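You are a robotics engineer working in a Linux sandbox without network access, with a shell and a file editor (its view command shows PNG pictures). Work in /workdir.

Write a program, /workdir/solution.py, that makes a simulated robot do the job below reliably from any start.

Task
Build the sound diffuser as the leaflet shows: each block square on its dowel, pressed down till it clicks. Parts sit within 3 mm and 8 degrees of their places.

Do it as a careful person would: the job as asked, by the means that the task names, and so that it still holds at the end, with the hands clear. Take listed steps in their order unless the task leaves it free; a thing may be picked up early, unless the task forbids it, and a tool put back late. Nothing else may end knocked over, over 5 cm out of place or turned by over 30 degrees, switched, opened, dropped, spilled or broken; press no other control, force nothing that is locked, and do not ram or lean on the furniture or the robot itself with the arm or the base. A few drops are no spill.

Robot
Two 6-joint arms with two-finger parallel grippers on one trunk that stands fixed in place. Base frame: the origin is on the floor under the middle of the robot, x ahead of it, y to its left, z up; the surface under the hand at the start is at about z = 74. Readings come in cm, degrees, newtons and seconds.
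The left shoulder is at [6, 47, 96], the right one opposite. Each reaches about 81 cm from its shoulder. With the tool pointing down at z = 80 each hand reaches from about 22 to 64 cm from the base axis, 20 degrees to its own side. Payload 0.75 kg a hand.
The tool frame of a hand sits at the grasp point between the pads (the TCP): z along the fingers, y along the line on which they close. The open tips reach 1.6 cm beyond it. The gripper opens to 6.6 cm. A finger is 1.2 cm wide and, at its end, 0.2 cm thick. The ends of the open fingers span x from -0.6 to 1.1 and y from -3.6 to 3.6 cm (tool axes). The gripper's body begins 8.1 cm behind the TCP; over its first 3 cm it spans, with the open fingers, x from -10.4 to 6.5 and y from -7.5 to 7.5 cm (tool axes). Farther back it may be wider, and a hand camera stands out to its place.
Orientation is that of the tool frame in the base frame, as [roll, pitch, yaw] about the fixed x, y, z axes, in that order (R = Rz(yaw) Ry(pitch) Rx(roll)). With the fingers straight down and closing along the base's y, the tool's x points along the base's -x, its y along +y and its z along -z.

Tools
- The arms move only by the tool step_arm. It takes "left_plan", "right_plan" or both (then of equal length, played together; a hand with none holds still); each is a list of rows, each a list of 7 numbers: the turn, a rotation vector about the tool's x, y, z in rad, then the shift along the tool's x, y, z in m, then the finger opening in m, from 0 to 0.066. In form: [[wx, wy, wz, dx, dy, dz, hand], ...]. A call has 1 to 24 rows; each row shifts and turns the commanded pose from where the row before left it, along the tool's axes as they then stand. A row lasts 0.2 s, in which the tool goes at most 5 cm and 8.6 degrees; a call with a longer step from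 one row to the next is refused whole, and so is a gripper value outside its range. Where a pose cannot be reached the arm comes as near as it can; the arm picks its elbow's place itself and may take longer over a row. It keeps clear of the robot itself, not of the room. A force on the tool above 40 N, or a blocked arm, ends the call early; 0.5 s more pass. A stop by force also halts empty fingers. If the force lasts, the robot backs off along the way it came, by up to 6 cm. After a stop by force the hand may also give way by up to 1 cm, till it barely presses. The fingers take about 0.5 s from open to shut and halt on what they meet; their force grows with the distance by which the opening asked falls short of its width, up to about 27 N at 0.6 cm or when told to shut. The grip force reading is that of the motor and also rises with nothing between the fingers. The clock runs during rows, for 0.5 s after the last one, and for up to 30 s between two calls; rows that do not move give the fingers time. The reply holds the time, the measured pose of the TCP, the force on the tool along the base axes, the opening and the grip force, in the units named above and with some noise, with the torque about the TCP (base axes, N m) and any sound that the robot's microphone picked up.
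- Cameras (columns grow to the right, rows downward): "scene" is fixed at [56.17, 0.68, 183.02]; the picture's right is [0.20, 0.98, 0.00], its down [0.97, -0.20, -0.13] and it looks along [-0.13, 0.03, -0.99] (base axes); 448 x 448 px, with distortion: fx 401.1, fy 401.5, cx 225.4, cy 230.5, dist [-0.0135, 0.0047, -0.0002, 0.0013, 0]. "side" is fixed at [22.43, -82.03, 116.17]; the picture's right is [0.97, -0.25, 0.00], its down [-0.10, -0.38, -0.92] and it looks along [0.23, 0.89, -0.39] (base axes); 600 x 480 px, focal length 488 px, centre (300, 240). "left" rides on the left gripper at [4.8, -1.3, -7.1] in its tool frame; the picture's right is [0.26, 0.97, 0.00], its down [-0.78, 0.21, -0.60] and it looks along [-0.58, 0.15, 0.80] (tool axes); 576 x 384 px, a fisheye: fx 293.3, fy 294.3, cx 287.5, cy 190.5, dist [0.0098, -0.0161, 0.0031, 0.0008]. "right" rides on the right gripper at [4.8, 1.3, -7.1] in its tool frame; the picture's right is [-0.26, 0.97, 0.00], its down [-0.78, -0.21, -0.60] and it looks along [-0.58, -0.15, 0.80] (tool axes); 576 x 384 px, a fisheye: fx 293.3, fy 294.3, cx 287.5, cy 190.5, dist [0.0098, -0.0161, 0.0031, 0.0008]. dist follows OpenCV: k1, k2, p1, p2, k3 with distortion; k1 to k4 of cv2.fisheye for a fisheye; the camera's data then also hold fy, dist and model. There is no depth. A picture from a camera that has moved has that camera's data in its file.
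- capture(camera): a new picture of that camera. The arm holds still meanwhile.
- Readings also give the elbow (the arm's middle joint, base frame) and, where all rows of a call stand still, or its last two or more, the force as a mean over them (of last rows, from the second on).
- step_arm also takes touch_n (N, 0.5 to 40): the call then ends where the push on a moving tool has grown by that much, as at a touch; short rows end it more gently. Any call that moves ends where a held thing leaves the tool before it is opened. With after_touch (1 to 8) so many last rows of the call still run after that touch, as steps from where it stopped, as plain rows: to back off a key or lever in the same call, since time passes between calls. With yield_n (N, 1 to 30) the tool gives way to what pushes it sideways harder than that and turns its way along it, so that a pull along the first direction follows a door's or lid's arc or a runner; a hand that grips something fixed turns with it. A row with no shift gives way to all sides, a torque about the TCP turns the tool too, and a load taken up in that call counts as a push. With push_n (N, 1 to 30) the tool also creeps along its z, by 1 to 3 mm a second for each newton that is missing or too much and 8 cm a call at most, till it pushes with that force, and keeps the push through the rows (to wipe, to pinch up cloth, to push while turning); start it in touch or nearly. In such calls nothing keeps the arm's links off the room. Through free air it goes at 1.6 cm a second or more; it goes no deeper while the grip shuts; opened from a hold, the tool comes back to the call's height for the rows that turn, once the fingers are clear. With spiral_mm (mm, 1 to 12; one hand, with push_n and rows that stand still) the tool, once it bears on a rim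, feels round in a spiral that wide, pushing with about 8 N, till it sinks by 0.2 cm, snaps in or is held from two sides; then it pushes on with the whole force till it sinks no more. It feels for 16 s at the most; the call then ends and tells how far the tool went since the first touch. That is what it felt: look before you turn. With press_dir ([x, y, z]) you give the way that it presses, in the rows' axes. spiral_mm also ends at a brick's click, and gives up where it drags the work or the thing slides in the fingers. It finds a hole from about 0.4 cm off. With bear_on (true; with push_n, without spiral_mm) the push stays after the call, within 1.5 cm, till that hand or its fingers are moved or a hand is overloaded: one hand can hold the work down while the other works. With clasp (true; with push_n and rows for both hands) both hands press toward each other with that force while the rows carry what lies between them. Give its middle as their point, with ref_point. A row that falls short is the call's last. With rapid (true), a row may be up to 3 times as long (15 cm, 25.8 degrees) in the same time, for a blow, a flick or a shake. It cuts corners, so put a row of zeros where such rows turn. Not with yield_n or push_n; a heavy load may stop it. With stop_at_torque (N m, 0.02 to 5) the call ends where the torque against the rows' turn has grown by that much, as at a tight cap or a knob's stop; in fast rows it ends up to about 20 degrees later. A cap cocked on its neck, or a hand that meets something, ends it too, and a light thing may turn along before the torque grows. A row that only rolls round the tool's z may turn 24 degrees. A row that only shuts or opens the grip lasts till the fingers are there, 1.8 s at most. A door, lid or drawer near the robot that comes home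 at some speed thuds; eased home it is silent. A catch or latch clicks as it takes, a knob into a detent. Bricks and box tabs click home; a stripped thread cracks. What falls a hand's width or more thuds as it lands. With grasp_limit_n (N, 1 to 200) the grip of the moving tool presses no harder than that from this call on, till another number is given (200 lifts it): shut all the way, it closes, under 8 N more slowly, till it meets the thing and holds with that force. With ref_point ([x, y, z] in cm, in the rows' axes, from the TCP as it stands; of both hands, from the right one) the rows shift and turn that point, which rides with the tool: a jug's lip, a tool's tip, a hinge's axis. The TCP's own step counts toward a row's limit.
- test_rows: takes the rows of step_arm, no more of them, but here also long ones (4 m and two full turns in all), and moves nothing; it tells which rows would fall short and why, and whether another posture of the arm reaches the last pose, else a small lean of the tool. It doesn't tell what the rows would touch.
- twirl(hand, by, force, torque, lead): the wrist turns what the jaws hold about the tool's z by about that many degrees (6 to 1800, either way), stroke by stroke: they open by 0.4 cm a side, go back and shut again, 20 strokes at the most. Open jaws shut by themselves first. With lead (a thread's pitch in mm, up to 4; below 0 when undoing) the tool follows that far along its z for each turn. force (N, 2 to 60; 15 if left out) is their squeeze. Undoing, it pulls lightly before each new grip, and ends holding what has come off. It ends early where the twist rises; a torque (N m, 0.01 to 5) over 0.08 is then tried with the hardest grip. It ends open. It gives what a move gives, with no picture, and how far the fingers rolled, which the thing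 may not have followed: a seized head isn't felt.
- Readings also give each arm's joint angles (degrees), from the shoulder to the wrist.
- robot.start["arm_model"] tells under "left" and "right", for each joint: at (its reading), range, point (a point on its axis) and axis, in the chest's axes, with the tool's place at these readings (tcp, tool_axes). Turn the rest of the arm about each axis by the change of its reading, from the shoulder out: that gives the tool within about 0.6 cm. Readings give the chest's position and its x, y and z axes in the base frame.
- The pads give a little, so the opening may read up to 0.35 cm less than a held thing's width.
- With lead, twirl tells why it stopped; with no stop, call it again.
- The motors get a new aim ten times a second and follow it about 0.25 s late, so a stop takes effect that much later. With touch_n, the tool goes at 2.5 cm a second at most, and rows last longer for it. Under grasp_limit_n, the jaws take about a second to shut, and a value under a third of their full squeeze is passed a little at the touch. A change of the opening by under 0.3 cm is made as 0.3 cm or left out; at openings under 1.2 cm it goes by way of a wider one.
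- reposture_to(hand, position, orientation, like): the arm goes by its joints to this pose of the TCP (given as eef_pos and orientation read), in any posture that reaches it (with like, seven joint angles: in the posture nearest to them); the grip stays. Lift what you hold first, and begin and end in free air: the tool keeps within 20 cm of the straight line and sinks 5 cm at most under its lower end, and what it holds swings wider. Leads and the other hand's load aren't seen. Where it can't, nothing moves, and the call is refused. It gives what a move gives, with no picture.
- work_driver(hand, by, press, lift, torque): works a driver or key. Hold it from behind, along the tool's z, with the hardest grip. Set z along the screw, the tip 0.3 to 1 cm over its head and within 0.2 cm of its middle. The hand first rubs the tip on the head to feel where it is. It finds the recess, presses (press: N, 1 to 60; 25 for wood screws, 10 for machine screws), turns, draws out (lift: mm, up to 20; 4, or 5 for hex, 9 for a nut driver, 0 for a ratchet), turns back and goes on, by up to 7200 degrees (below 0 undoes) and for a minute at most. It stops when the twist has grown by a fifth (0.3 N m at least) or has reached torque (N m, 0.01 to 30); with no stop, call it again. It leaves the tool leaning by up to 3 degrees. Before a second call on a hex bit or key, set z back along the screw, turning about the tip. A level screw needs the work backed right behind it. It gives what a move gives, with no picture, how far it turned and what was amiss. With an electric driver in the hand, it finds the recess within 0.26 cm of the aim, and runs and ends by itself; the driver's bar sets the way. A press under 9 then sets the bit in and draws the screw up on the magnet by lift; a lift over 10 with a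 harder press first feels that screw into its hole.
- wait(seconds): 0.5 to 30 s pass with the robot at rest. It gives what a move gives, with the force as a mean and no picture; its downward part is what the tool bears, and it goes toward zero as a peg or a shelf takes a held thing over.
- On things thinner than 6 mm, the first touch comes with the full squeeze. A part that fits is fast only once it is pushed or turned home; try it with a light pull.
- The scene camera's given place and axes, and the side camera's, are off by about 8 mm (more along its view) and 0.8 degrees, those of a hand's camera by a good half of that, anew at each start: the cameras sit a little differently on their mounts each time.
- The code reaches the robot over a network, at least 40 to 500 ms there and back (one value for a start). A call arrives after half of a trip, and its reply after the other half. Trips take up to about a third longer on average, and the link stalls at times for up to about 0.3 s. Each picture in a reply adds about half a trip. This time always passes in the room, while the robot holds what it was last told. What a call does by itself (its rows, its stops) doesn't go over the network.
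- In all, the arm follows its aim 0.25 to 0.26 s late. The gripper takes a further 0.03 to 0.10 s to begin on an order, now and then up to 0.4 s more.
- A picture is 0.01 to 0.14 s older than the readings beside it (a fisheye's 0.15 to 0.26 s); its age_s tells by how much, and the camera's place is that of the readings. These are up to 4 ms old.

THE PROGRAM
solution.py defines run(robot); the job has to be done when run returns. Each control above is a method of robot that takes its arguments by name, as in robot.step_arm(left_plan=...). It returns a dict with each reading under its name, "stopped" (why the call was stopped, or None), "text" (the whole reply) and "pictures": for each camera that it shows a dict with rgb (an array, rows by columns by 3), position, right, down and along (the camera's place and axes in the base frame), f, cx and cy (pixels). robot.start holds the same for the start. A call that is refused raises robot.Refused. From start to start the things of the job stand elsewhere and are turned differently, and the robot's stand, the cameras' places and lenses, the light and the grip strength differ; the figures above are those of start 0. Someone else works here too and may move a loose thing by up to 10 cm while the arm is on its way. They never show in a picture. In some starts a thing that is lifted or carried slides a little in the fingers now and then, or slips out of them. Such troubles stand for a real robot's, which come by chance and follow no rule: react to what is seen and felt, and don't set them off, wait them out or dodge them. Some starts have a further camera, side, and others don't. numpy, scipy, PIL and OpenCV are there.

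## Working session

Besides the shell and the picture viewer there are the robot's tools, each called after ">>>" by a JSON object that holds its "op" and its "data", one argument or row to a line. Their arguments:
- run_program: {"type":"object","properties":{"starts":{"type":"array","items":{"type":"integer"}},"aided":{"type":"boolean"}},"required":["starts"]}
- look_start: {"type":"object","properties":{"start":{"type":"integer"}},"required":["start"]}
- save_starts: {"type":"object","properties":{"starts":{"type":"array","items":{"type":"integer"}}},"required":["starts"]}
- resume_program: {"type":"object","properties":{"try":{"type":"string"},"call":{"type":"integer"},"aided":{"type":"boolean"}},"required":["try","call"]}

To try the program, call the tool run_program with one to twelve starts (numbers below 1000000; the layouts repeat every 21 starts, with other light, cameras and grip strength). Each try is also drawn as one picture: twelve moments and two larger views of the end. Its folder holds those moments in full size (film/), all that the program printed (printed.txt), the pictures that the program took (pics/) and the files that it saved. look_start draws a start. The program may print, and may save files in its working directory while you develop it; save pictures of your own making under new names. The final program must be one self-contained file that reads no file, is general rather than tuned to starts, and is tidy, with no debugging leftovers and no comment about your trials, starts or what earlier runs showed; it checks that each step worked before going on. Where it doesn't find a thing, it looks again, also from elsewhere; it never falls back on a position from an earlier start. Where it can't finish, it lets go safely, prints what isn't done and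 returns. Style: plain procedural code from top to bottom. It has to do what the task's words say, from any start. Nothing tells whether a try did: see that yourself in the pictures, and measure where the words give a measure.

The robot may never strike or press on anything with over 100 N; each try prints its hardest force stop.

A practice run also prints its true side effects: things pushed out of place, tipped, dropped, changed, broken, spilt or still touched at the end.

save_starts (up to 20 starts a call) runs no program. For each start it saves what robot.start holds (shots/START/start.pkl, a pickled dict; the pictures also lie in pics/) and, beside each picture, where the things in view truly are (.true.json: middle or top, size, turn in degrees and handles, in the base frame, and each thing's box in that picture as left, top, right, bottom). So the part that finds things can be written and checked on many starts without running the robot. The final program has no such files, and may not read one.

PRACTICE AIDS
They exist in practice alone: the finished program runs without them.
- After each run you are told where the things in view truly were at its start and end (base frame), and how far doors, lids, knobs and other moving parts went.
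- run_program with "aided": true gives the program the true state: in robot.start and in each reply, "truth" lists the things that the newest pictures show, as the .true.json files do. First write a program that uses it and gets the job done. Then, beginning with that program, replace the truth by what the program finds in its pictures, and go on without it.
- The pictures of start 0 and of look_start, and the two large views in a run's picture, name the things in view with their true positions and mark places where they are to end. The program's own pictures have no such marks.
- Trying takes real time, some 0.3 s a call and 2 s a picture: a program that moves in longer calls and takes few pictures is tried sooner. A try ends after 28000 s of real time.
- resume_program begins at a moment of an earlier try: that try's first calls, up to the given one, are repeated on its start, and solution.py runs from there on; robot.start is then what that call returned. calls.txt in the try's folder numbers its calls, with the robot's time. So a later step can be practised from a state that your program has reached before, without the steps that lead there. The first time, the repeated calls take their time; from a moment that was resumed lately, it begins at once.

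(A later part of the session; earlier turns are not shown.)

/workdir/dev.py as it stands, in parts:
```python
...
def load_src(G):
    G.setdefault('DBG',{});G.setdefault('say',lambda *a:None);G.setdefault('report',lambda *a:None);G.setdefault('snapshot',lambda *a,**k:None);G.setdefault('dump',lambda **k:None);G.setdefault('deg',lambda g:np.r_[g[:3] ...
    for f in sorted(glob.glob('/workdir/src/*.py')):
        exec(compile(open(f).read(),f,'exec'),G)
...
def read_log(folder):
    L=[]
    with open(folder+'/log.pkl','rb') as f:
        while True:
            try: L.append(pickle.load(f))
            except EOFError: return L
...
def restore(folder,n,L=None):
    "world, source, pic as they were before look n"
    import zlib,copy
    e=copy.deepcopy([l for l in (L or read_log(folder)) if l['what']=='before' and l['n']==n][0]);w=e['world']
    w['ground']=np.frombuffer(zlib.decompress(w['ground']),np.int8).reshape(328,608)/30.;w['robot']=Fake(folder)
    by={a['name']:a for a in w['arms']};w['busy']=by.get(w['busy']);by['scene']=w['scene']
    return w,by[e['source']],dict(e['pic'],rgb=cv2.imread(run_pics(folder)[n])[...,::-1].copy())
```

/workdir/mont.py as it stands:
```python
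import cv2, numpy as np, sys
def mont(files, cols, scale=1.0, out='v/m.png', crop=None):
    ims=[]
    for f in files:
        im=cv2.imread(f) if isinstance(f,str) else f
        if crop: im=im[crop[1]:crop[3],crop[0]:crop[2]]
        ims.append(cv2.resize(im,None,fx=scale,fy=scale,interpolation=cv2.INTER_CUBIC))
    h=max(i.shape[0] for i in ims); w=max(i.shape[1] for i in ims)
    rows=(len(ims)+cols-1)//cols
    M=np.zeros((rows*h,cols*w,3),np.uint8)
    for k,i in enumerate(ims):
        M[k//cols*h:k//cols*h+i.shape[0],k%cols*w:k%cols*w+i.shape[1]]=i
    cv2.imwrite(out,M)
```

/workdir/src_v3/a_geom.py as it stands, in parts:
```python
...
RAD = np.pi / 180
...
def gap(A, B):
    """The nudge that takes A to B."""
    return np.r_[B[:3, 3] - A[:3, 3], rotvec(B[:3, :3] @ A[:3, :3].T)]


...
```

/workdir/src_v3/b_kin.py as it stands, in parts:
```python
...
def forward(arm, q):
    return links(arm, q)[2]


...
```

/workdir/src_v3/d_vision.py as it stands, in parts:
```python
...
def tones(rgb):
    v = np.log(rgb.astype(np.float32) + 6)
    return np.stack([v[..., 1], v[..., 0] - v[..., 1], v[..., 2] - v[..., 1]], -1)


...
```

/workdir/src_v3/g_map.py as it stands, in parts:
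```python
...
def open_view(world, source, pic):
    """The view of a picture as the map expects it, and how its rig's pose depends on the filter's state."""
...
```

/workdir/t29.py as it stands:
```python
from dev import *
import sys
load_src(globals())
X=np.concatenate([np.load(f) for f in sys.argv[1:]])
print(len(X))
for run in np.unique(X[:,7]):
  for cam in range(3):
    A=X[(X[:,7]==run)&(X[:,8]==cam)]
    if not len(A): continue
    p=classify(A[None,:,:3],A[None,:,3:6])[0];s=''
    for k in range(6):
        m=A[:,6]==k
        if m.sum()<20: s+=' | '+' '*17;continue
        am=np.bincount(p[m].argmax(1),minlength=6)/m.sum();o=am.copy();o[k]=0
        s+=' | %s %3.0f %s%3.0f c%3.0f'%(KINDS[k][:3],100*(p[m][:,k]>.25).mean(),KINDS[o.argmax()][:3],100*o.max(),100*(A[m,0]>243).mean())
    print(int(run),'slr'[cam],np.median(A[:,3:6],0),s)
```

View /workdir/v/a.png

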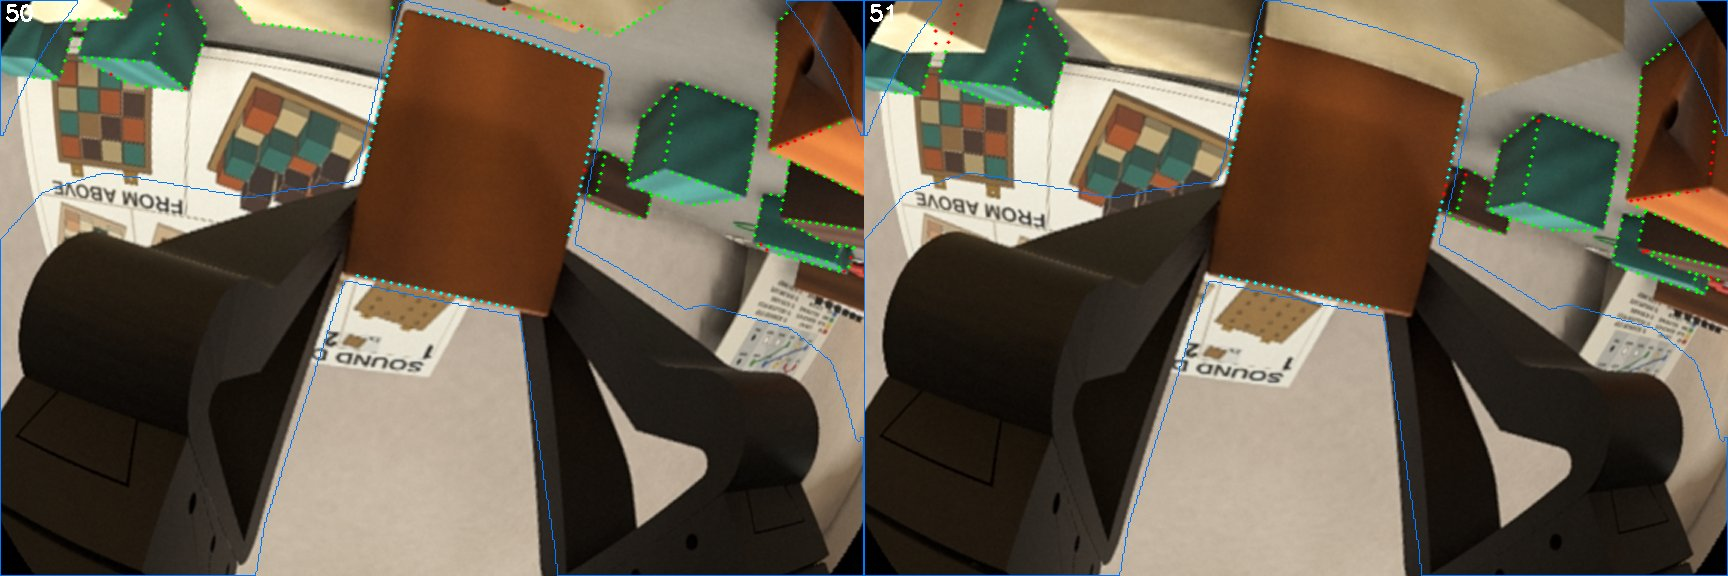

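```bash
cd /workdir && cat > t40.py <<'EOF'
from dev import *
import sys
load_src(globals())
F,a,b=sys.argv[1],int(sys.argv[2]),int(sys.argv[3])
L=read_log(F);n=-1;arms=None
for l in L:
    if l['what']=='look':
        n=l['n']
        if l['source']!='scene': arm=l['arm']
        if a<=n<b: print('look',n)
    if l['what']=='follow' and a<=n<b:
        d=gap(forward(arm,l['goal']),forward(arm,l['q']))
        print(l['n'],'L' if l['learn'] else '-','goal',(l['goal']/RAD).round(2),'miss',((l['q']-l['goal'])/RAD).round(2),'side',l['side'].round(0),'droop',(l['droop']/RAD).round(2)[1:3],'fr',(l['friction']/RAD).round(2)[1:3],'xyz',(d[:3]*10).round(1))
EOF
python3 t40.py runs/016_start116 120 128 | cut -c1-230
```

```text
look 120
1 L goal [33.7  57.6  38.76  2.28 80.73 34.43] miss [-0.08 -0.02 -0.62  0.12  0.1  -0.27] side [-1. -1. -1. -1.  1. -1.] droop [ 1.82 -1.12] fr [1.18 0.39] xyz [ 2.  -0.9  3.5]
1 L goal [33.7  57.58 38.73  2.28 80.79 34.44] miss [-0.06 -0.08 -0.85  0.14  0.45  0.25] side [ 1. -0.  1. -1. -1.  1.] droop [ 1.81 -1.39] fr [1.18 0.34] xyz [ 1.8 -1.   5.3]
look 121
1 L goal [33.76 57.58 38.84  2.   80.7  34.83] miss [ 0.    0.03  0.22  0.12 -0.31  0.  ] side [ 1.  1.  1. -1. -1.  1.] droop [ 1.81 -1.39] fr [1.18 0.4 ] xyz [-0.1 -0.4 -1.4]
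1 L goal [33.76 57.77 39.18  2.02 80.12 34.83] miss [ 0.    0.06  0.44 -0.11 -0.12  0.02] side [-0.  1.  1. -1. -1.  0.] droop [ 1.81 -1.3 ] fr [1.18 0.38] xyz [-1.1  1.2 -2.9]
1 L goal [33.77 57.91 39.4   2.03 79.79 34.84] miss [ 0.03  0.06 -0.81  0.02  0.27  0.01] side [-0.  1. -1.  1. -1. -0.] droop [ 1.84 -1.1 ] fr [1.18 0.35] xyz [ 1.7 -1.5  3.7]
1 L goal [33.77 58.05 39.63  2.02 79.46 34.84] miss [-0.05  0.2   1.01  0.01 -0.72 -0.  ] side [-0.  1.  1. -1. -1. -0.] droop [ 1.84 -1.46] fr [1.18 0.28] xyz [-1.5  1.7 -7.3]
look 122
1 L goal [33.65 58.68 40.26  2.41 78.26 34.  ] miss [-0.03 -0.21 -0.46 -0.14  0.71  0.2 ] side [-1.  1. -1.  1. -1. -1.] droop [ 1.84 -1.1 ] fr [1.18 0.22] xyz [0.4 0.6 4.5]
2 - goal [33.57 57.92 38.97  2.39 80.36 33.93] miss [-0.05  0.15 -0.38  0.08  0.71  0.13] side [-1. -1. -1.  1.  1. -1.] droop [ 1.84 -1.1 ] fr [1.2 0.2] xyz [-0.9  0.9  0.4]
1 L goal [33.64 57.93 39.29  2.38 80.03 34.01] miss [ 0.16 -0.06 -0.39 -0.25  0.44  0.15] side [ 1. -1.  1. -1. -1. -1.] droop [ 1.84 -1.1 ] fr [1.2 0.2] xyz [-0.3 -0.7  2.6]
1 L goal [33.64 58.03 39.47  2.4  79.68 34.01] miss [-0.03 -0.2   0.58 -0.   -0.13 -0.1 ] side [-1.  1.  1.  1. -1. -1.] droop [ 1.81 -1.27] fr [1.19 0.24] xyz [-1.1  1.1 -1. ]
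look 123
2 L goal [33.64 57.51 38.99  2.33 80.64 34.18] miss [-0.07 -0.24  0.56 -0.08  0.14  0.36] side [ 1. -1. -1. -1.  1.  1.] droop [ 1.72 -1.01] fr [1.21 0.2 ] xyz [-1.3  2.1 -0.5]
1 L goal [33.64 57.66 39.3   2.34 80.21 34.17] miss [-0.03 -0.14  1.56  0.07 -1.32  0.01] side [ 1.  1. -1.  1. -1. -1.] droop [ 1.61 -0.76] fr [1.19 0.25] xyz [-1.3  0.9 -6.7]
1 L goal [33.65 57.82 39.52  2.33 79.8  34.18] miss [-0.02 -0.21  1.41 -0.17 -0.88  0.05] side [ 1.  1. -1. -1.  1. -0.] droop [ 1.55 -0.4 ] fr [1.2  0.31] xyz [-1.5  2.  -5.2]
1 L goal [33.65 57.97 39.76  2.35 79.42 34.18] miss [-0.04 -0.7   0.84 -0.02 -0.3   0.02] side [ 1.  1. -1.  1.  1. -1.] droop [ 1.45 -0.04] fr [1.22 0.38] xyz [-0.5  0.9  2.8]
look 124
1 L goal [33.68 57.94 39.7   2.33 79.51 34.32] miss [-0.03 -0.16 -0.47 -0.02  0.46 -0.05] side [ 1.  1. -1.  0.  1.  1.] droop [1.13 0.32] fr [1.27 0.44] xyz [ 0.8 -0.1  4.1]
2 - goal [33.64 57.68 37.52  2.33 81.98 34.27] miss [-0.03 -0.1  -1.46 -0.    1.22 -0.02] side [-0. -1. -1.  0.  1.  0.] droop [1.13 0.32] fr [1.28 0.4 ] xyz [ 1.5 -0.7  8.7]
look 125
1 L goal [33.75 57.28 37.1   2.21 82.56 34.74] miss [-0.1   0.35 -1.22  0.11  0.76 -0.34] side [ 1. -1.  1. -1. -1.  1.] droop [1.13 0.32] fr [1.28 0.4 ] xyz [ 1.5 -0.2  2.9]
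1 L goal [33.75 57.38 37.45  2.21 82.11 34.74] miss [ 0.   -0.25 -0.14  0.02  0.17  0.23] side [ 1. -1.  1. -1. -1.  1.] droop [ 1.29 -0.04] fr [1.31 0.47] xyz [ 0.3 -0.3  3.3]
1 L goal [33.75 57.48 37.76  2.22 81.64 34.74] miss [ 0.04  0.02  0.28 -0.04 -0.02 -0.04] side [ 0.  1.  1. -0. -1. -1.] droop [ 1.17 -0.1 ] fr [1.29 0.48] xyz [-1.1  0.4 -1.8]
1 L goal [33.75 57.62 38.07  2.22 81.2  34.75] miss [ 0.03  0.03  0.1  -0.03 -0.02  0.22] side [-1.  1.  1.  1. -1.  1.] droop [1.19 0.03] fr [1.29 0.46] xyz [-0.4  0.1 -0.8]
1 L goal [33.76 56.8  40.35  2.22 79.75 34.75] miss [ 0.03  0.41 -0.88  0.06  0.52  0.17] side [-1. -1.  1.  1. -1. -1.] droop [1.2  0.03] fr [1.29 0.46] xyz [ 0.5 -0.9  0.4]
1 L goal [33.76 56.91 40.6   2.21 79.36 34.76] miss [ 0.02 -0.06 -0.26  0.01  0.31  0.14] side [-1. -1.  1. -1. -1. -1.] droop [ 1.38 -0.33] fr [1.32 0.52] xyz [-0.1 -0.3  1.9]
1 L goal [33.76 57.05 40.84  2.22 78.98 34.76] miss [-0.06  0.4  -0.5   0.05  0.33  0.04] side [-0.  1.  1. -0. -1. -1.] droop [ 1.36 -0.45] fr [1.32 0.54] xyz [ 0.3  0.3 -1.5]
1 L goal [33.76 57.24 41.06  2.21 78.6  34.77] miss [-0.05  0.41 -1.02 -0.08  0.79 -0.23] side [ 1. -1.  1. -1. -1. -1.] droop [ 1.54 -0.68] fr [1.28 0.58] xyz [1.  0.3 1.1]
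look 126
1 L goal [33.76 57.52 40.71  2.32 78.87 34.56] miss [ 0.03 -0.54  0.41 -0.14 -0.18  0.02] side [ 1. -1.  1.  1. -1.  1.] droop [ 1.72 -1.04] fr [1.32 0.64] xyz [0.2 0.1 3.4]
1 L goal [33.76 57.66 40.91  2.32 78.48 34.56] miss [ 0.03 -0.55 -0.57  0.04 -0.46 -0.06] side [-1.  1. -1.  1. -1. -0.] droop [ 1.72 -0.85] fr [1.32 0.61] xyz [ 4.1 -3.3  8.9]
2 - goal [33.81 59.78 33.18  2.31 84.12 34.6 ] miss [ 0.   -0.36  0.08 -0.24 -0.32  0.1 ] side [ 0.  1. -1. -1.  1.  1.] droop [ 1.72 -1.04] fr [1.36 0.57] xyz [ 1.7 -0.2  3.4]
look 127
3 L goal [33.72 56.79 35.61  2.36 84.45 34.98] miss [ 0.01 -0.08 -0.04 -0.11 -0.14  0.05] side [-1. -1.  1.  1.  1.  1.] droop [ 1.72 -1.04] fr [1.36 0.57] xyz [ 0.8 -0.2  1.1]
1 L goal [33.72 56.82 35.94  2.35 84.03 34.97] miss [-0.11  0.09 -0.05  0.13 -0.26 -0.11] side [-0.  1.  1.  1. -1. -1.] droop [ 1.68 -1.05] fr [1.35 0.57] xyz [ 1.2  0.  -0.5]
1 L goal [33.72 56.9  36.36  2.33 83.51 34.98] miss [-0.14  0.27  0.68  0.14 -0.66 -0.17] side [ 1.  0.  1. -1. -1.  1.] droop [ 1.72 -1.08] fr [1.35 0.57] xyz [-0.1  1.2 -6.3]
1 L goal [33.72 57.01 36.77  2.33 83.01 34.98] miss [-0.03 -0.57  0.41 -0.19 -0.21 -0.05] side [ 1. -1. -1. -1.  1.  1.] droop [ 1.72 -0.77] fr [1.35 0.52] xyz [0.7 0.7 3.6]
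```

```bash
cd /workdir && cat > t41.py <<'EOF'
from dev import *
import sys
load_src(globals())
rows=[]
for F in sys.argv[1:]:
    arms={}
    for l in read_log(F):
        if l['what']=='look' and l['source']!='scene': arms[l['source']]=l['arm']
        if l['what']=='follow' and l['n']==1 and l['learn'] and arms.get(l['hand'],{}).get('held'):
            arm=arms[l['hand']]
            d=gap(forward(arm,l['goal']),forward(arm,l['q']))
            rows.append(np.r_[l['goal']/RAD,d[:3]*10,l['droop'][1:3]/RAD,(l['q']-l['goal'])/RAD])
A=np.array(rows)
for name,col,edges in (('elbow',2,[20,35,40,45,50,55,60,70,80,100,140]),('wrist',4,[0,20,30,45,60,90,140])):
  print(name)
  for a,b in zip(edges[:-1],edges[1:]):
    m=(A[:,col]>=a)&(A[:,col]<b)
    if m.sum(): print(a,b,m.sum(),'lat med %.2f p90 %.2f'%tuple(np.percentile(np.hypot(A[m,6],A[m,7]),(50,90))),'z mean %.2f std %.2f >4.2: %.3f'%(A[m,8].mean(),A[m,8].std(),(A[m,8]>4.2).mean()),'droop',A[m,9:11].mean(0),'jstd',A[m,11:].std(0))
EOF
python3 t41.py runs/016_*
```

```text
elbow
20 35 8 lat med 0.34 p90 1.65 z mean -1.04 std 1.99 >4.2: 0.000 droop [ 1.09 -0.4 ] jstd [0.04 0.31 0.58 0.2  0.44 0.3 ]
35 40 186 lat med 1.04 p90 2.49 z mean 0.69 std 2.89 >4.2: 0.108 droop [ 1.47 -0.85] jstd [0.06 0.33 0.71 0.14 0.42 0.23]
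40 45 111 lat med 0.74 p90 1.67 z mean 0.15 std 2.37 >4.2: 0.036 droop [ 1.27 -0.71] jstd [0.06 0.26 0.46 0.13 0.36 0.19]
45 50 336 lat med 0.82 p90 1.86 z mean 0.33 std 2.12 >4.2: 0.036 droop [ 0.99 -0.28] jstd [0.06 0.23 0.41 0.21 0.29 0.29]
50 55 450 lat med 0.83 p90 1.55 z mean 0.07 std 1.77 >4.2: 0.002 droop [ 1.03 -0.54] jstd [0.06 0.19 0.3  0.21 0.27 0.26]
55 60 482 lat med 0.80 p90 1.63 z mean 0.21 std 1.71 >4.2: 0.017 droop [ 0.96 -0.35] jstd [0.06 0.18 0.29 0.21 0.27 0.26]
60 70 471 lat med 0.80 p90 1.59 z mean 0.28 std 1.69 >4.2: 0.021 droop [ 0.89 -0.26] jstd [0.06 0.17 0.24 0.23 0.22 0.28]
70 80 382 lat med 0.75 p90 1.48 z mean 0.17 std 1.31 >4.2: 0.016 droop [ 0.74 -0.13] jstd [0.07 0.15 0.19 0.24 0.19 0.3 ]
80 100 1260 lat med 0.73 p90 1.52 z mean 0.13 std 1.28 >4.2: 0.006 droop [ 0.7  -0.14] jstd [0.06 0.14 0.18 0.29 0.18 0.33]
100 140 467 lat med 0.68 p90 1.46 z mean 0.11 std 1.10 >4.2: 0.006 droop [ 0.66 -0.05] jstd [0.07 0.13 0.14 0.32 0.17 0.36]
wrist
20 30 60 lat med 0.79 p90 1.57 z mean 0.54 std 1.40 >4.2: 0.033 droop [0.44 0.11] jstd [0.08 0.15 0.12 0.47 0.18 0.51]
30 45 955 lat med 0.75 p90 1.57 z mean 0.22 std 1.31 >4.2: 0.010 droop [ 0.67 -0.07] jstd [0.07 0.14 0.16 0.33 0.18 0.37]
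45 60 2009 lat med 0.75 p90 1.57 z mean 0.16 std 1.52 >4.2: 0.012 droop [ 0.85 -0.29] jstd [0.06 0.17 0.24 0.24 0.22 0.3 ]
60 90 1112 lat med 0.81 p90 1.73 z mean 0.20 std 2.07 >4.2: 0.031 droop [ 1.06 -0.41] jstd [0.07 0.23 0.43 0.16 0.31 0.22]
90 140 17 lat med 0.78 p90 2.76 z mean 1.00 std 2.00 >4.2: 0.059 droop [ 1.23 -0.65] jstd [0.04 0.21 0.47 0.14 0.23 0.16]
```

```bash
cd /workdir && cat > t42.py <<'EOF'
from dev import *
import sys
load_src(globals())
F='runs/016_start108';L=read_log(F)
for n in (50,51):
    w,s,pic=restore(F,n,L);view,_=open_view(w,s,pic)
    t=tones(cv2.blur(pic['rgb'],(3,3)))-s['grey'];t[...,2]-=0.08*t[...,0]
    print(n,s['grey'],np.exp(s['grey'][0]))
    for u,v in ((330,20),(380,10),(450,20),(480,10),(220,35),(200,20),(170,8),(60,15),(230,15),(400,5),(200,8)):
        print((u,v),pic['rgb'][v,u],t[v,u],view['kinds'][v,u].round(2))
EOF
python3 t42.py; python3 t29.py px13.npy | tail -20
```

```text
50 [ 5.06  0.05 -0.09] 157.99998
(330, 20) [170 155 138] [-0.1   0.06 -0.03] [0.97 0.01 0.   0.   0.   0.02]
(380, 10) [181 160 121] [ 0.06  0.07 -0.19] [0.   0.15 0.84 0.   0.   0.  ]
(450, 20) [162 154 140] [ 0.01  0.   -0.  ] [1. 0. 0. 0. 0. 0.]
(480, 10) [157 150 137] [-0.01  0.   -0.  ] [1. 0. 0. 0. 0. 0.]
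(220, 35) [156 148 133] [-0.04  0.01 -0.  ] [1. 0. 0. 0. 0. 0.]
(200, 20) [166 156 136] [ 0.08  0.01 -0.05] [1. 0. 0. 0. 0. 0.]
(170, 8) [255 241 193] [ 0.44  0.01 -0.16] [0.   0.03 0.96 0.   0.   0.  ]
(60, 15) [50 74 63] [-0.67 -0.37 -0.02] [0. 0. 0. 0. 1. 0.]
(230, 15) [212 191 150] [ 0.22  0.05 -0.16] [0.   0.09 0.9  0.   0.   0.  ]
(400, 5) [186 164 123] [ 0.07  0.07 -0.19] [0.   0.24 0.76 0.   0.   0.  ]
(200, 8) [232 208 158] [ 0.3   0.06 -0.19] [0.   0.09 0.91 0.   0.   0.  ]
51 [ 5.1   0.12 -0.28] 163.99998
(330, 20) [207 185 143] [ 0.15 -0.01  0.02] [1. 0. 0. 0. 0. 0.]
(380, 10) [175 155 117] [-0.02  0.    0.01] [1. 0. 0. 0. 0. 0.]
(450, 20) [153 132  96] [-0.17  0.02 -0.  ] [1. 0. 0. 0. 0. 0.]
(480, 10) [105  87  60] [-0.55  0.05 -0.01] [0.92 0.   0.   0.   0.   0.07]
(220, 35) [175 154 116] [-0.02 -0.01  0.  ] [1. 0. 0. 0. 0. 0.]
(200, 20) [173 152 112] [-0.03  0.   -0.01] [1. 0. 0. 0. 0. 0.]
(170, 8) [137 114  79] [-0.27  0.04 -0.04] [0.97 0.   0.   0.   0.   0.02]
(60, 15) [132 105  70] [-0.39  0.09 -0.07] [0.09 0.45 0.07 0.   0.   0.39]
(230, 15) [105  88  60] [-0.51  0.04 -0.03] [0.96 0.   0.   0.   0.   0.04]
(400, 5) [158 138  99] [-0.13  0.01 -0.03] [1. 0. 0. 0. 0. 0.]
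(200, 8) [117  96  66] [-0.47  0.05 -0.04] [0.78 0.02 0.01 0.   0.   0.19]
103 l [ 5.02  0.09 -0.16]  | oth 100 cre  0 c  0 | boa  99 bro  1 c  1 | cre  80 boa 24 c 13 | ora 100 bro  0 c  6 | tea 100 oth  0 c  0 | bro 100 oth  1 c  0
103 r [ 4.94  0.04 -0.11]  | oth 100 ora  0 c  0 | boa  99 ora  1 c  0 | cre  66 boa 37 c  6 | ora 100 oth  0 c  7 | tea 100 oth  0 c  0 | bro  98 oth  2 c  0
104 s [ 4.87  0.08 -0.19]  | oth 100 boa  0 c  0 | boa 100 oth  0 c  0 | cre 100 boa  0 c  0 | ora  99 bro  1 c  0 | tea 100 oth  0 c  0 | bro 100 ora  0 c  0
104 l [ 4.93  0.08 -0.17]  | oth  99 ora  1 c  0 | boa  99 bro  1 c  0 | cre  85 boa 20 c  2 | ora  96 bro  7 c  0 | tea  97 oth  3 c  0 | bro 100 oth  0 c  0
104 r [ 5.04  0.08 -0.17]  | oth  99 ora  1 c  0 | boa  94 bro  5 c  0 | cre  79 boa 27 c 15 | ora 100 boa  0 c  3 | tea 100 oth  1 c  0 | bro  99 oth  1 c  0
105 s [ 5.    0.09 -0.12]  | oth 100 cre  0 c  0 | boa  94 bro  3 c  0 | cre  98 oth  3 c 60 | ora  98 bro  2 c 15 | tea 100 oth  0 c  0 | bro 100 oth  0 c  0
105 l [ 4.98  0.11 -0.14]  | oth  99 ora  0 c  0 | boa  98 ora  2 c  1 | cre  71 boa 38 c 17 | ora 100 bro  0 c  5 | tea 100 oth  1 c  0 | bro 100 boa  0 c  0
105 r [ 5.02  0.13 -0.13]  | oth 100 boa  0 c  0 | boa  97 bro  3 c  3 | cre  88 boa 18 c 21 | ora  98 bro  1 c 20 | tea  99 oth  2 c  0 | bro 100 oth  0 c  0
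106 s [ 4.9   0.06 -0.11]  | oth  99 cre  1 c  0 | boa 100 bro  1 c  0 | cre  99 oth  2 c  0 | ora  98 bro  2 c  0 | tea 100 oth  0 c  0 | bro 100 oth  0 c  0
106 l [ 4.92  0.04 -0.12]  | oth  99 ora  0 c  0 | boa  92 bro  9 c  0 | cre  82 boa 23 c  0 | ora 100 boa  0 c  0 | tea  99 oth  1 c  0 | bro  99 oth  1 c  0
106 r [ 4.9   0.06 -0.13]  | oth  99 ora  1 c  0 | boa  98 oth  1 c  0 | cre  86 boa 21 c  2 | ora 100 bro  0 c  0 | tea  99 oth  1 c  0 | bro  99 oth  1 c  0
107 s [ 4.91  0.08 -0.13]  | oth  99 cre  1 c  1 | boa  96 bro  6 c  0 | cre 100 oth  1 c 11 | ora  98 bro  2 c  0 | tea 100 oth  0 c  0 | bro 100 oth  0 c  0
107 l [ 4.93  0.01 -0.07]  | oth 100 ora  1 c  0 | boa  98 bro  4 c  0 | cre  78 boa 32 c  0 | ora 100 bro  0 c  0 | tea  99 oth  1 c  0 | bro 100 oth  0 c  0
107 r [ 5.03  0.09 -0.12]  | oth 100 bro  0 c  0 | boa  98 bro  1 c  1 | cre  69 boa 37 c 16 | ora  99 bro  1 c  7 | tea  96 oth  4 c  0 | bro 100 oth  0 c  0
108 s [ 5.04  0.06 -0.11]  | oth 100 cre  0 c  0 | boa 100 cre  1 c  0 | cre  99 oth  2 c 51 | ora  98 bro  3 c 18 | tea 100 oth  0 c  0 | bro 100 oth  0 c  0
108 l [ 5.08  0.05 -0.09]  | oth  99 ora  1 c  0 | boa  99 ora  1 c  7 | cre  73 boa 38 c 15 | ora  98 bro  2 c 16 | tea 100 oth  0 c  0 | bro 100 oth  0 c  0
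108 r [ 5.03  0.08 -0.12]  | oth 100 ora  0 c  0 | boa  98 bro  1 c  5 | cre  80 boa 26 c 21 | ora 100 bro  0 c 10 | tea  99 oth  1 c  0 | bro 100 oth  1 c  0
109 s [ 5.1   0.08 -0.14]  | oth  99 ora  0 c  0 | boa 100 cre  1 c  7 | cre  97 boa  3 c 85 | ora 100 oth  0 c 71 | tea 100 oth  0 c  0 | bro 100 oth  0 c  0
109 l [ 5.15  0.13 -0.16]  | oth 100 ora  0 c  0 | boa  99 ora  2 c 35 | cre  66 boa 40 c 20 | ora  99 bro  1 c 25 | tea 100 oth  0 c  0 | bro 100 oth  0 c  0
109 r [ 5.17  0.07 -0.14]  | oth 100 oth  0 c  0 | boa  99 ora  3 c 18 | cre  68 boa 36 c 17 | ora  99 boa  0 c 22 | tea  99 oth  2 c  0 | bro  99 oth  3 c  0
```

```bash
cd /workdir && cat > t43.py <<'EOF'
from dev import *
import sys
for F in sys.argv[1:]:
    G={}
    for l in read_log(F):
        if l['what']=='look': G.setdefault(l['source'],[]).append(l['arm']['grey'])
    for k,v in G.items():
        v=np.array(v);m=np.median(v,0);d=v-m
        print(F[5:],k[0],len(v),'med',m,'first4',np.median(v[:4],0)-m,'p5',np.percentile(d,5,0),'p95',np.percentile(d,95,0),'max',abs(d).max(0))
EOF
python3 t43.py runs/016_start10* runs/016_start11[2-5]
```

```text
016_start100 s 24 med [ 4.84  0.04 -0.07] first4 [0. 0. 0.] p5 [-0.06 -0.   -0.  ] p95 [0.05 0.   0.  ] max [0.07 0.   0.  ]
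016_start100 l 78 med [ 4.93  0.07 -0.09] first4 [-0.  0.  0.] p5 [-0.14 -0.   -0.01] p95 [0.12 0.   0.01] max [0.19 0.01 0.01]
016_start100 r 69 med [ 5.06  0.03 -0.08] first4 [-0.06  0.    0.  ] p5 [-0.16 -0.   -0.01] p95 [0.15 0.02 0.  ] max [0.49 0.03 0.02]
016_start108 s 29 med [ 5.04  0.06 -0.11] first4 [0. 0. 0.] p5 [-0.03 -0.   -0.  ] p95 [0.02 0.   0.  ] max [0.03 0.   0.  ]
016_start108 l 104 med [ 5.07  0.05 -0.09] first4 [-0.04 -0.   -0.  ] p5 [-0.2  -0.   -0.01] p95 [0.1  0.01 0.  ] max [0.29 0.08 0.19]
016_start108 r 76 med [ 5.04  0.08 -0.12] first4 [ 0.04 -0.    0.  ] p5 [-0.44 -0.   -0.01] p95 [0.1  0.01 0.01] max [0.64 0.03 0.02]
016_start109 s 30 med [ 5.1   0.08 -0.14] first4 [-0.01  0.   -0.  ] p5 [-0.05 -0.   -0.  ] p95 [0.04 0.   0.  ] max [0.06 0.   0.  ]
016_start109 l 144 med [ 5.18  0.13 -0.16] first4 [-0.04 -0.    0.  ] p5 [-0.18 -0.   -0.02] p95 [0.1  0.04 0.  ] max [0.32 0.04 0.02]
016_start109 r 39 med [ 5.19  0.07 -0.13] first4 [-0.07  0.   -0.  ] p5 [-0.19 -0.   -0.01] p95 [0.12 0.01 0.  ] max [0.34 0.01 0.02]
016_start112 s 27 med [ 5.04  0.07 -0.08] first4 [-0.01  0.   -0.  ] p5 [-0.02 -0.   -0.  ] p95 [0.02 0.   0.  ] max [0.04 0.   0.  ]
016_start112 l 131 med [ 5.04  0.05 -0.06] first4 [-0.02 -0.    0.  ] p5 [-0.15 -0.   -0.01] p95 [0.15 0.   0.  ] max [0.37 0.07 0.19]
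016_start112 r 41 med [ 5.08  0.06 -0.09] first4 [-0.04 -0.    0.  ] p5 [-0.25 -0.   -0.01] p95 [0.08 0.   0.  ] max [0.51 0.01 0.01]
016_start113 s 25 med [ 4.93  0.02 -0.05] first4 [ 0. -0. -0.] p5 [-0.04 -0.   -0.  ] p95 [0.03 0.   0.  ] max [0.06 0.   0.  ]
016_start113 l 124 med [ 5.16  0.07 -0.07] first4 [-0.08 -0.    0.  ] p5 [-0.16 -0.   -0.  ] p95 [0.12 0.01 0.  ] max [0.85 0.07 0.18]
016_start113 r 35 med [ 5.06  0.1  -0.09] first4 [-0.04 -0.    0.  ] p5 [-0.15 -0.   -0.01] p95 [0.14 0.04 0.  ] max [0.31 0.04 0.01]
016_start114 s 26 med [ 5.    0.08 -0.14] first4 [-0.01  0.   -0.  ] p5 [-0.03 -0.   -0.  ] p95 [0.03 0.   0.  ] max [0.06 0.   0.  ]
016_start114 l 58 med [ 5.31  0.05 -0.14] first4 [-0.03 -0.    0.  ] p5 [-0.23 -0.   -0.01] p95 [0.12 0.   0.  ] max [0.59 0.04 0.03]
016_start114 r 95 med [ 5.14  0.09 -0.15] first4 [-0.11  0.   -0.  ] p5 [-0.18 -0.   -0.01] p95 [0.13 0.   0.01] max [0.53 0.05 0.02]
016_start115 s 29 med [ 4.88  0.1  -0.16] first4 [-0.02  0.    0.  ] p5 [-0.04 -0.   -0.  ] p95 [0.02 0.   0.  ] max [0.05 0.   0.  ]
016_start115 l 134 med [ 4.96  0.12 -0.16] first4 [-0.03  0.    0.  ] p5 [-0.36 -0.   -0.01] p95 [0.12 0.01 0.01] max [0.66 0.02 0.01]
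016_start115 r 27 med [ 5.08  0.1  -0.17] first4 [-0.04  0.   -0.  ] p5 [-0.1 -0.  -0. ] p95 [0.06 0.   0.01] max [0.14 0.01 0.01]
```

```bash
cd /workdir && for f in runs/013_* runs/016_*; do echo -n "$f: "; grep "hold change" $f/out.txt | sed 's/.*hold change \[//; s/\].*//' | awk '{d=sqrt($1*$1+$2*$2+$3*$3); if (d>4 || $5>5 || $5<-5) printf "%.0f/%.0f ", d, $5}'; echo " slips: $(grep -c 'left the tool' $f/out.txt)"; done; grep -h -B6 -A12 "left the tool" runs/013_start108/out.txt | grep -v "  held" | cut -c1-250 | head -60
```

```text
runs/013_start100: 4/-0 7/-11 7/-11 12/-16  slips: 0
runs/013_start101: 5/-2 4/1  slips: 1
runs/013_start102: 5/0 8/-10  slips: 0
runs/013_start103:  slips: 1
runs/013_start104: 15/-39  slips: 0
runs/013_start105: 21/0 22/-2  slips: 2
runs/013_start106: 4/-1 4/2 24/0 5/-2 21/-0 7/8  slips: 1
runs/013_start107: 5/-5 5/-0  slips: 0
runs/013_start108: 10/20 10/-19 5/-0 4/-1 4/-1 4/-1  slips: 2
runs/013_start109: 5/-2 4/-2 4/2 4/0  slips: 0
runs/016_start100:  slips: 0
runs/016_start108: 6/-1  slips: 0
runs/016_start109:  slips: 0
runs/016_start112: 5/6 4/-0 4/-1 21/-0  slips: 0
runs/016_start113: 5/1  slips: 0
runs/016_start114: 5/-0  slips: 0
runs/016_start115: 4/-4  slips: 0
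runs/016_start116: 1/-7 5/-0  slips: 0
runs/016_start117: 4/-0  slips: 0
runs/016_start118: 4/-4  slips: 0
runs/016_start119:  slips: 0
runs/016_start120:  slips: 0
    grip miss [-1.5 -0.9 -4.7 -0.4  1.3  0.9] [-6.7 -4.9 17.3]
      [83] right known 15 right 2 vague [8] wrong [] sup 61/83
    hold change [ 1.2 -4.5  0.9  1.  -0.1  0.9] True ((87.0, 87.0), 1909.0, 0.0) width 3.89
    station 0 [44.5  -4.37 77.7 ] cost 1.2 seat [1.19 4.19  inf  inf]
      travel right [43.79 -4.46 82.44] k 2 len 50 risk 0.5 fault 0.00 goal [ 59.77  38.33  91.18 -62.14  35.61 100.77]
      STOP ['clock: 421.4', "right joints allow a turn about the tool's z of: [190.0, -160.0]", 'stopped in row 5 (right hand): the held thing left the tool; the commanded pose is now the measured one']
SETBACK the right arm was stopped 421.4
        try orange []
      [84] scene known 15 right 15 vague [] wrong [] sup 239/251
  SEEK ['orange']
      travel right [ 26. -50. 105.] k 2 len 45 risk 0.0 fault 0.00 goal [ -8.99 -30.32 120.9    1.56  88.42  -8.33]
        try orange [(1.0, 66, ([ 36.88, -28.19,  76.5 ])), (0.79, 63, ([ 36.67, -28.68,  76.  ]))]
      [85] scene known 16 right 16 vague [] wrong [] sup 264/274
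  holes [(([ 36.89, -28.18,  76.5 ]), 0.0)]
      travel right [ 33.48 -29.57  87.41] k 2 len 39 risk 0.0 fault 0.00 goal [ 51.34  -1.48 139.94 -54.24  36.39  -2.92]
      [86] right known 16 right 13 vague [] wrong [] sup 555/588
  FETCH (2, 1) orange [ 36.9  -28.16  76.5 ] [-0. -0.  1.] cost 0.0 right grip [0.35 0.   0.8 ] [ 0.  0. -1.] [-1.  0. -0.] clock 433.0
      travel right [ 36.95 -27.82  82.2 ] k 2 len 16 risk 0.1 fault 0.00 goal [ 32.38  16.73 117.48   1.17  43.83 -48.39]
--
    grip miss [-3.4 -3.4 -5.1 -1.4  1.   0.7] [-3.3 -5.7 10.2]
      [172] right known 15 right 5 vague [7] wrong [] sup 198/226
    hold change [ 1.  -4.   1.2 -0.6 -0.7  4. ] True ((120.0, 120.0), 2890.0, 7.0) width 3.97
    station 0 [45.17 -8.51 80.2 ] cost 1.1 seat [1.11 1.11  inf  inf]
      travel right [45.22 -9.27 92.52] k 2 len 46 risk 1.1 fault 0.00 goal [ 30.58  28.5   86.29  51.42  54.27 -94.41]
      STOP ['clock: 874.7', "right joints allow a turn about the tool's z of: [230.0, -110.0]", 'stopped in row 4 (right hand): the held thing left the tool; the commanded pose is now the measured one']
SETBACK the right arm was stopped 874.7
        try brown []
        try brown [(1.0, 83, ([ 40.55, -20.66,  76.  ]))]
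      [173] scene known 16 right 15 vague [] wrong [] sup 183/196
  holes [(([ 40.62, -20.64,  76.  ]), 0.0)]
      travel right [ 31.68 -14.66  83.47] k 2 len 21 risk 0.0 fault 0.00 goal [ 53.07  14.58 119.85  -3.75  26.5   23.69]
      [174] right known 16 right 9 vague [0] wrong [] sup 426/500
  FETCH (2, 0) brown [ 40.43 -20.64  76.  ] [-0.92  0.38 -0.  ] cost 3.6 right grip [ 0.32 -0.    3.61] [-0.71  0.   -0.71] [ 0.71 -0.   -0.71] clock 881.9
      travel right [ 37.1  -19.25  81.2 ] k 2 len 23 risk 4.8 fault 0.00 goal [ 62.35  28.6  115.3  -61.59  50.53 -46.14]
      [175] right known 16 right 6 vague [7, 13] wrong [] sup 328/361
    hover miss [ 1.9 -0.4  3.5  0.6 -0.1 -0.2] moved [-0.   0.5  0.  -0.  -0.  -0.4] True
    grip miss [-3.  -2.5 -5.2 -1.2  0.9  0.7] [-5.2 -6.6 12. ]
```

```bash
cd /workdir && for s in 101 103 105 106; do echo == $s; grep -v "  held\|try " runs/013_start$s/out.txt | grep -B9 "left the tool" | grep "FETCH\|HAUL\|grip miss\|hold change\|travel\|STOP" | cut -c1-200; done; grep -l "left the tool" runs/01[0-2]*/out.txt runs/00*/out.txt 2>/dev/null
```

```text
== 101
      travel left [ 26.  50. 105.] k 2 len 74 risk 0.1 fault 0.00 goal [ -9.38 -29.29 120.03   0.76  91.01  -9.05]
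      travel right [ 38.77 -28.69  81.2 ] k 2 len 56 risk 0.1 fault 0.00 goal [ 40.08  13.76 137.39 -91.79  18.05 -55.59]
    grip miss [ 1.9 -2.6 -3.9 -0.4 -0.5 -0.1] [-1.9 -2.4  1.7]
    hold change [ 0.9 -3.5  0.2  0.5 -2.   1.9] True ((88.0, 77.0), 2501.0, 5.0) width 3.96
      travel right [49.35  4.48 96.27] k 2 len 59 risk 0.5 fault 0.00 goal [ 62.66  56.42  32.91 -49.48  66.96  70.9 ]
      STOP ['clock: 1019.1', "right joints allow a turn about the tool's z of: [200.0, -150.0]", 'stopped in row 6 (right hand): the held thing left the tool; the commanded pose is now the measured on
== 103
      travel right [ 26. -50. 105.] k 2 len 91 risk 0.3 fault 0.00 goal [ -8.54 -29.17 119.52   1.28  91.31  -9.46]
      travel left [33.18  7.   84.7 ] k 2 len 61 risk 0.2 fault 0.00 goal [57.43 26.73 95.19 -4.44 46.05 19.63]
    grip miss [-1.2  1.1  0.6 -0.2  0.2 -0.2] [ 0.1 -1.1  1. ]
    hold change [-0.7  0.5 -1.   0.2  0.5 -0.1] True ((149.0, 146.0), 4039.0, 0.0) width 3.9
      travel left [55.15 30.75 80.39] k 2 len 57 risk 3.5 fault 0.00 goal [ 15.66  37.61  85.19  10.33  46.78 -45.77]
      STOP ['clock: 769.1', "left joints allow a turn about the tool's z of: [180.0, -160.0]", 'stopped in row 5 (left hand): the held thing left the tool; the commanded pose is now the measured one']
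== 105
      travel left [ 26.  50. 105.] k 2 len 57 risk 0.0 fault 0.00 goal [ -6.76 -28.71 119.61  -0.72  91.81  -3.75]
      travel right [ 49.43 -19.53  81.2 ] k 2 len 58 risk 0.1 fault 0.00 goal [32.76 41.65 74.82 -1.3  63.56  8.28]
    grip miss [ 0.8 -1.5  1.3  0.  -0.5  0.2] [-1.1 -1.4  1.7]
    hold change [-0.4  1.4 -0.2 -0.1  0.  -0.1] True ((80.0, 77.0), 4997.0, 2.0) width 3.92
      travel right [ 38.16 -16.31  78.62] k 2 len 25 risk 0.0 fault 0.00 goal [ 44.23  33.28  96.69  -1.17  50.51 107.62]
      STOP ['clock: 949.4', "right joints allow a turn about the tool's z of: [120.0, -220.0]", 'stopped in row 6 (right hand): the held thing left the tool; the commanded pose is now the measured one
    hold change [ 0.  -0.   0.   0.  -0.1 -0.1] True ((76.0, 75.0), 4931.0, 16.0) width 3.92
  FETCH (2, 0) brown [ 38.05 -15.86  76.  ] [-0.37 -0.93  0.  ] cost 2.1 right grip [-0.32  0.    3.61] [ 0.71  0.   -0.71] [-0.71  0.   -0.71] clock 1000.9
      travel right [ 36.73 -19.22  81.2 ] k 2 len 29 risk 0.0 fault 0.00 goal [ 30.53  20.25 132.85 109.5   28.33  37.64]
    grip miss [ 1.4  1.7  0.2  0.2 -0.3 -0. ] [-2.6 -2.   2.9]
      STOP ['clock: 1013.0', "right joints allow a turn about the tool's z of: [140.0, -200.0]", 'stopped in row 6 (right hand): the held thing left the tool; the commanded pose is now the measured on
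== 106
  FETCH (2, 0) brown [42.51 25.6  76.  ] [ 1.   -0.08 -0.  ] cost 2.9 left grip [ 0.45 -0.    3.55] [-0.82  0.   -0.57] [ 0.57 -0.   -0.82] clock 1024.7
      travel left [46.05 25.32 81.2 ] k 2 len 46 risk 0.5 fault 0.00 goal [ 24.55  55.64  54.69   9.68 101.9   20.64]
    grip miss [ 0.4  0.3  0.5  0.1 -0.1 -0. ] [-7.1  3.7  2.7]
    hold change [-0.1 -0.5  0.3 -0.1 -0.   0.8] True ((63.0, 63.0), 3463.0, 4.0) width 3.9
      travel left [36.18  1.36 94.99] k 2 len 50 risk 0.5 fault 0.00 goal [ 44.24  21.45  99.65  69.5   39.74 -96.32]
      STOP ['clock: 1041.8', "left joints allow a turn about the tool's z of: [150.0, -190.0]", 'stopped in row 10 (left hand): the held thing left the tool; the commanded pose is now the measured one
runs/012_start21/out.txt
```

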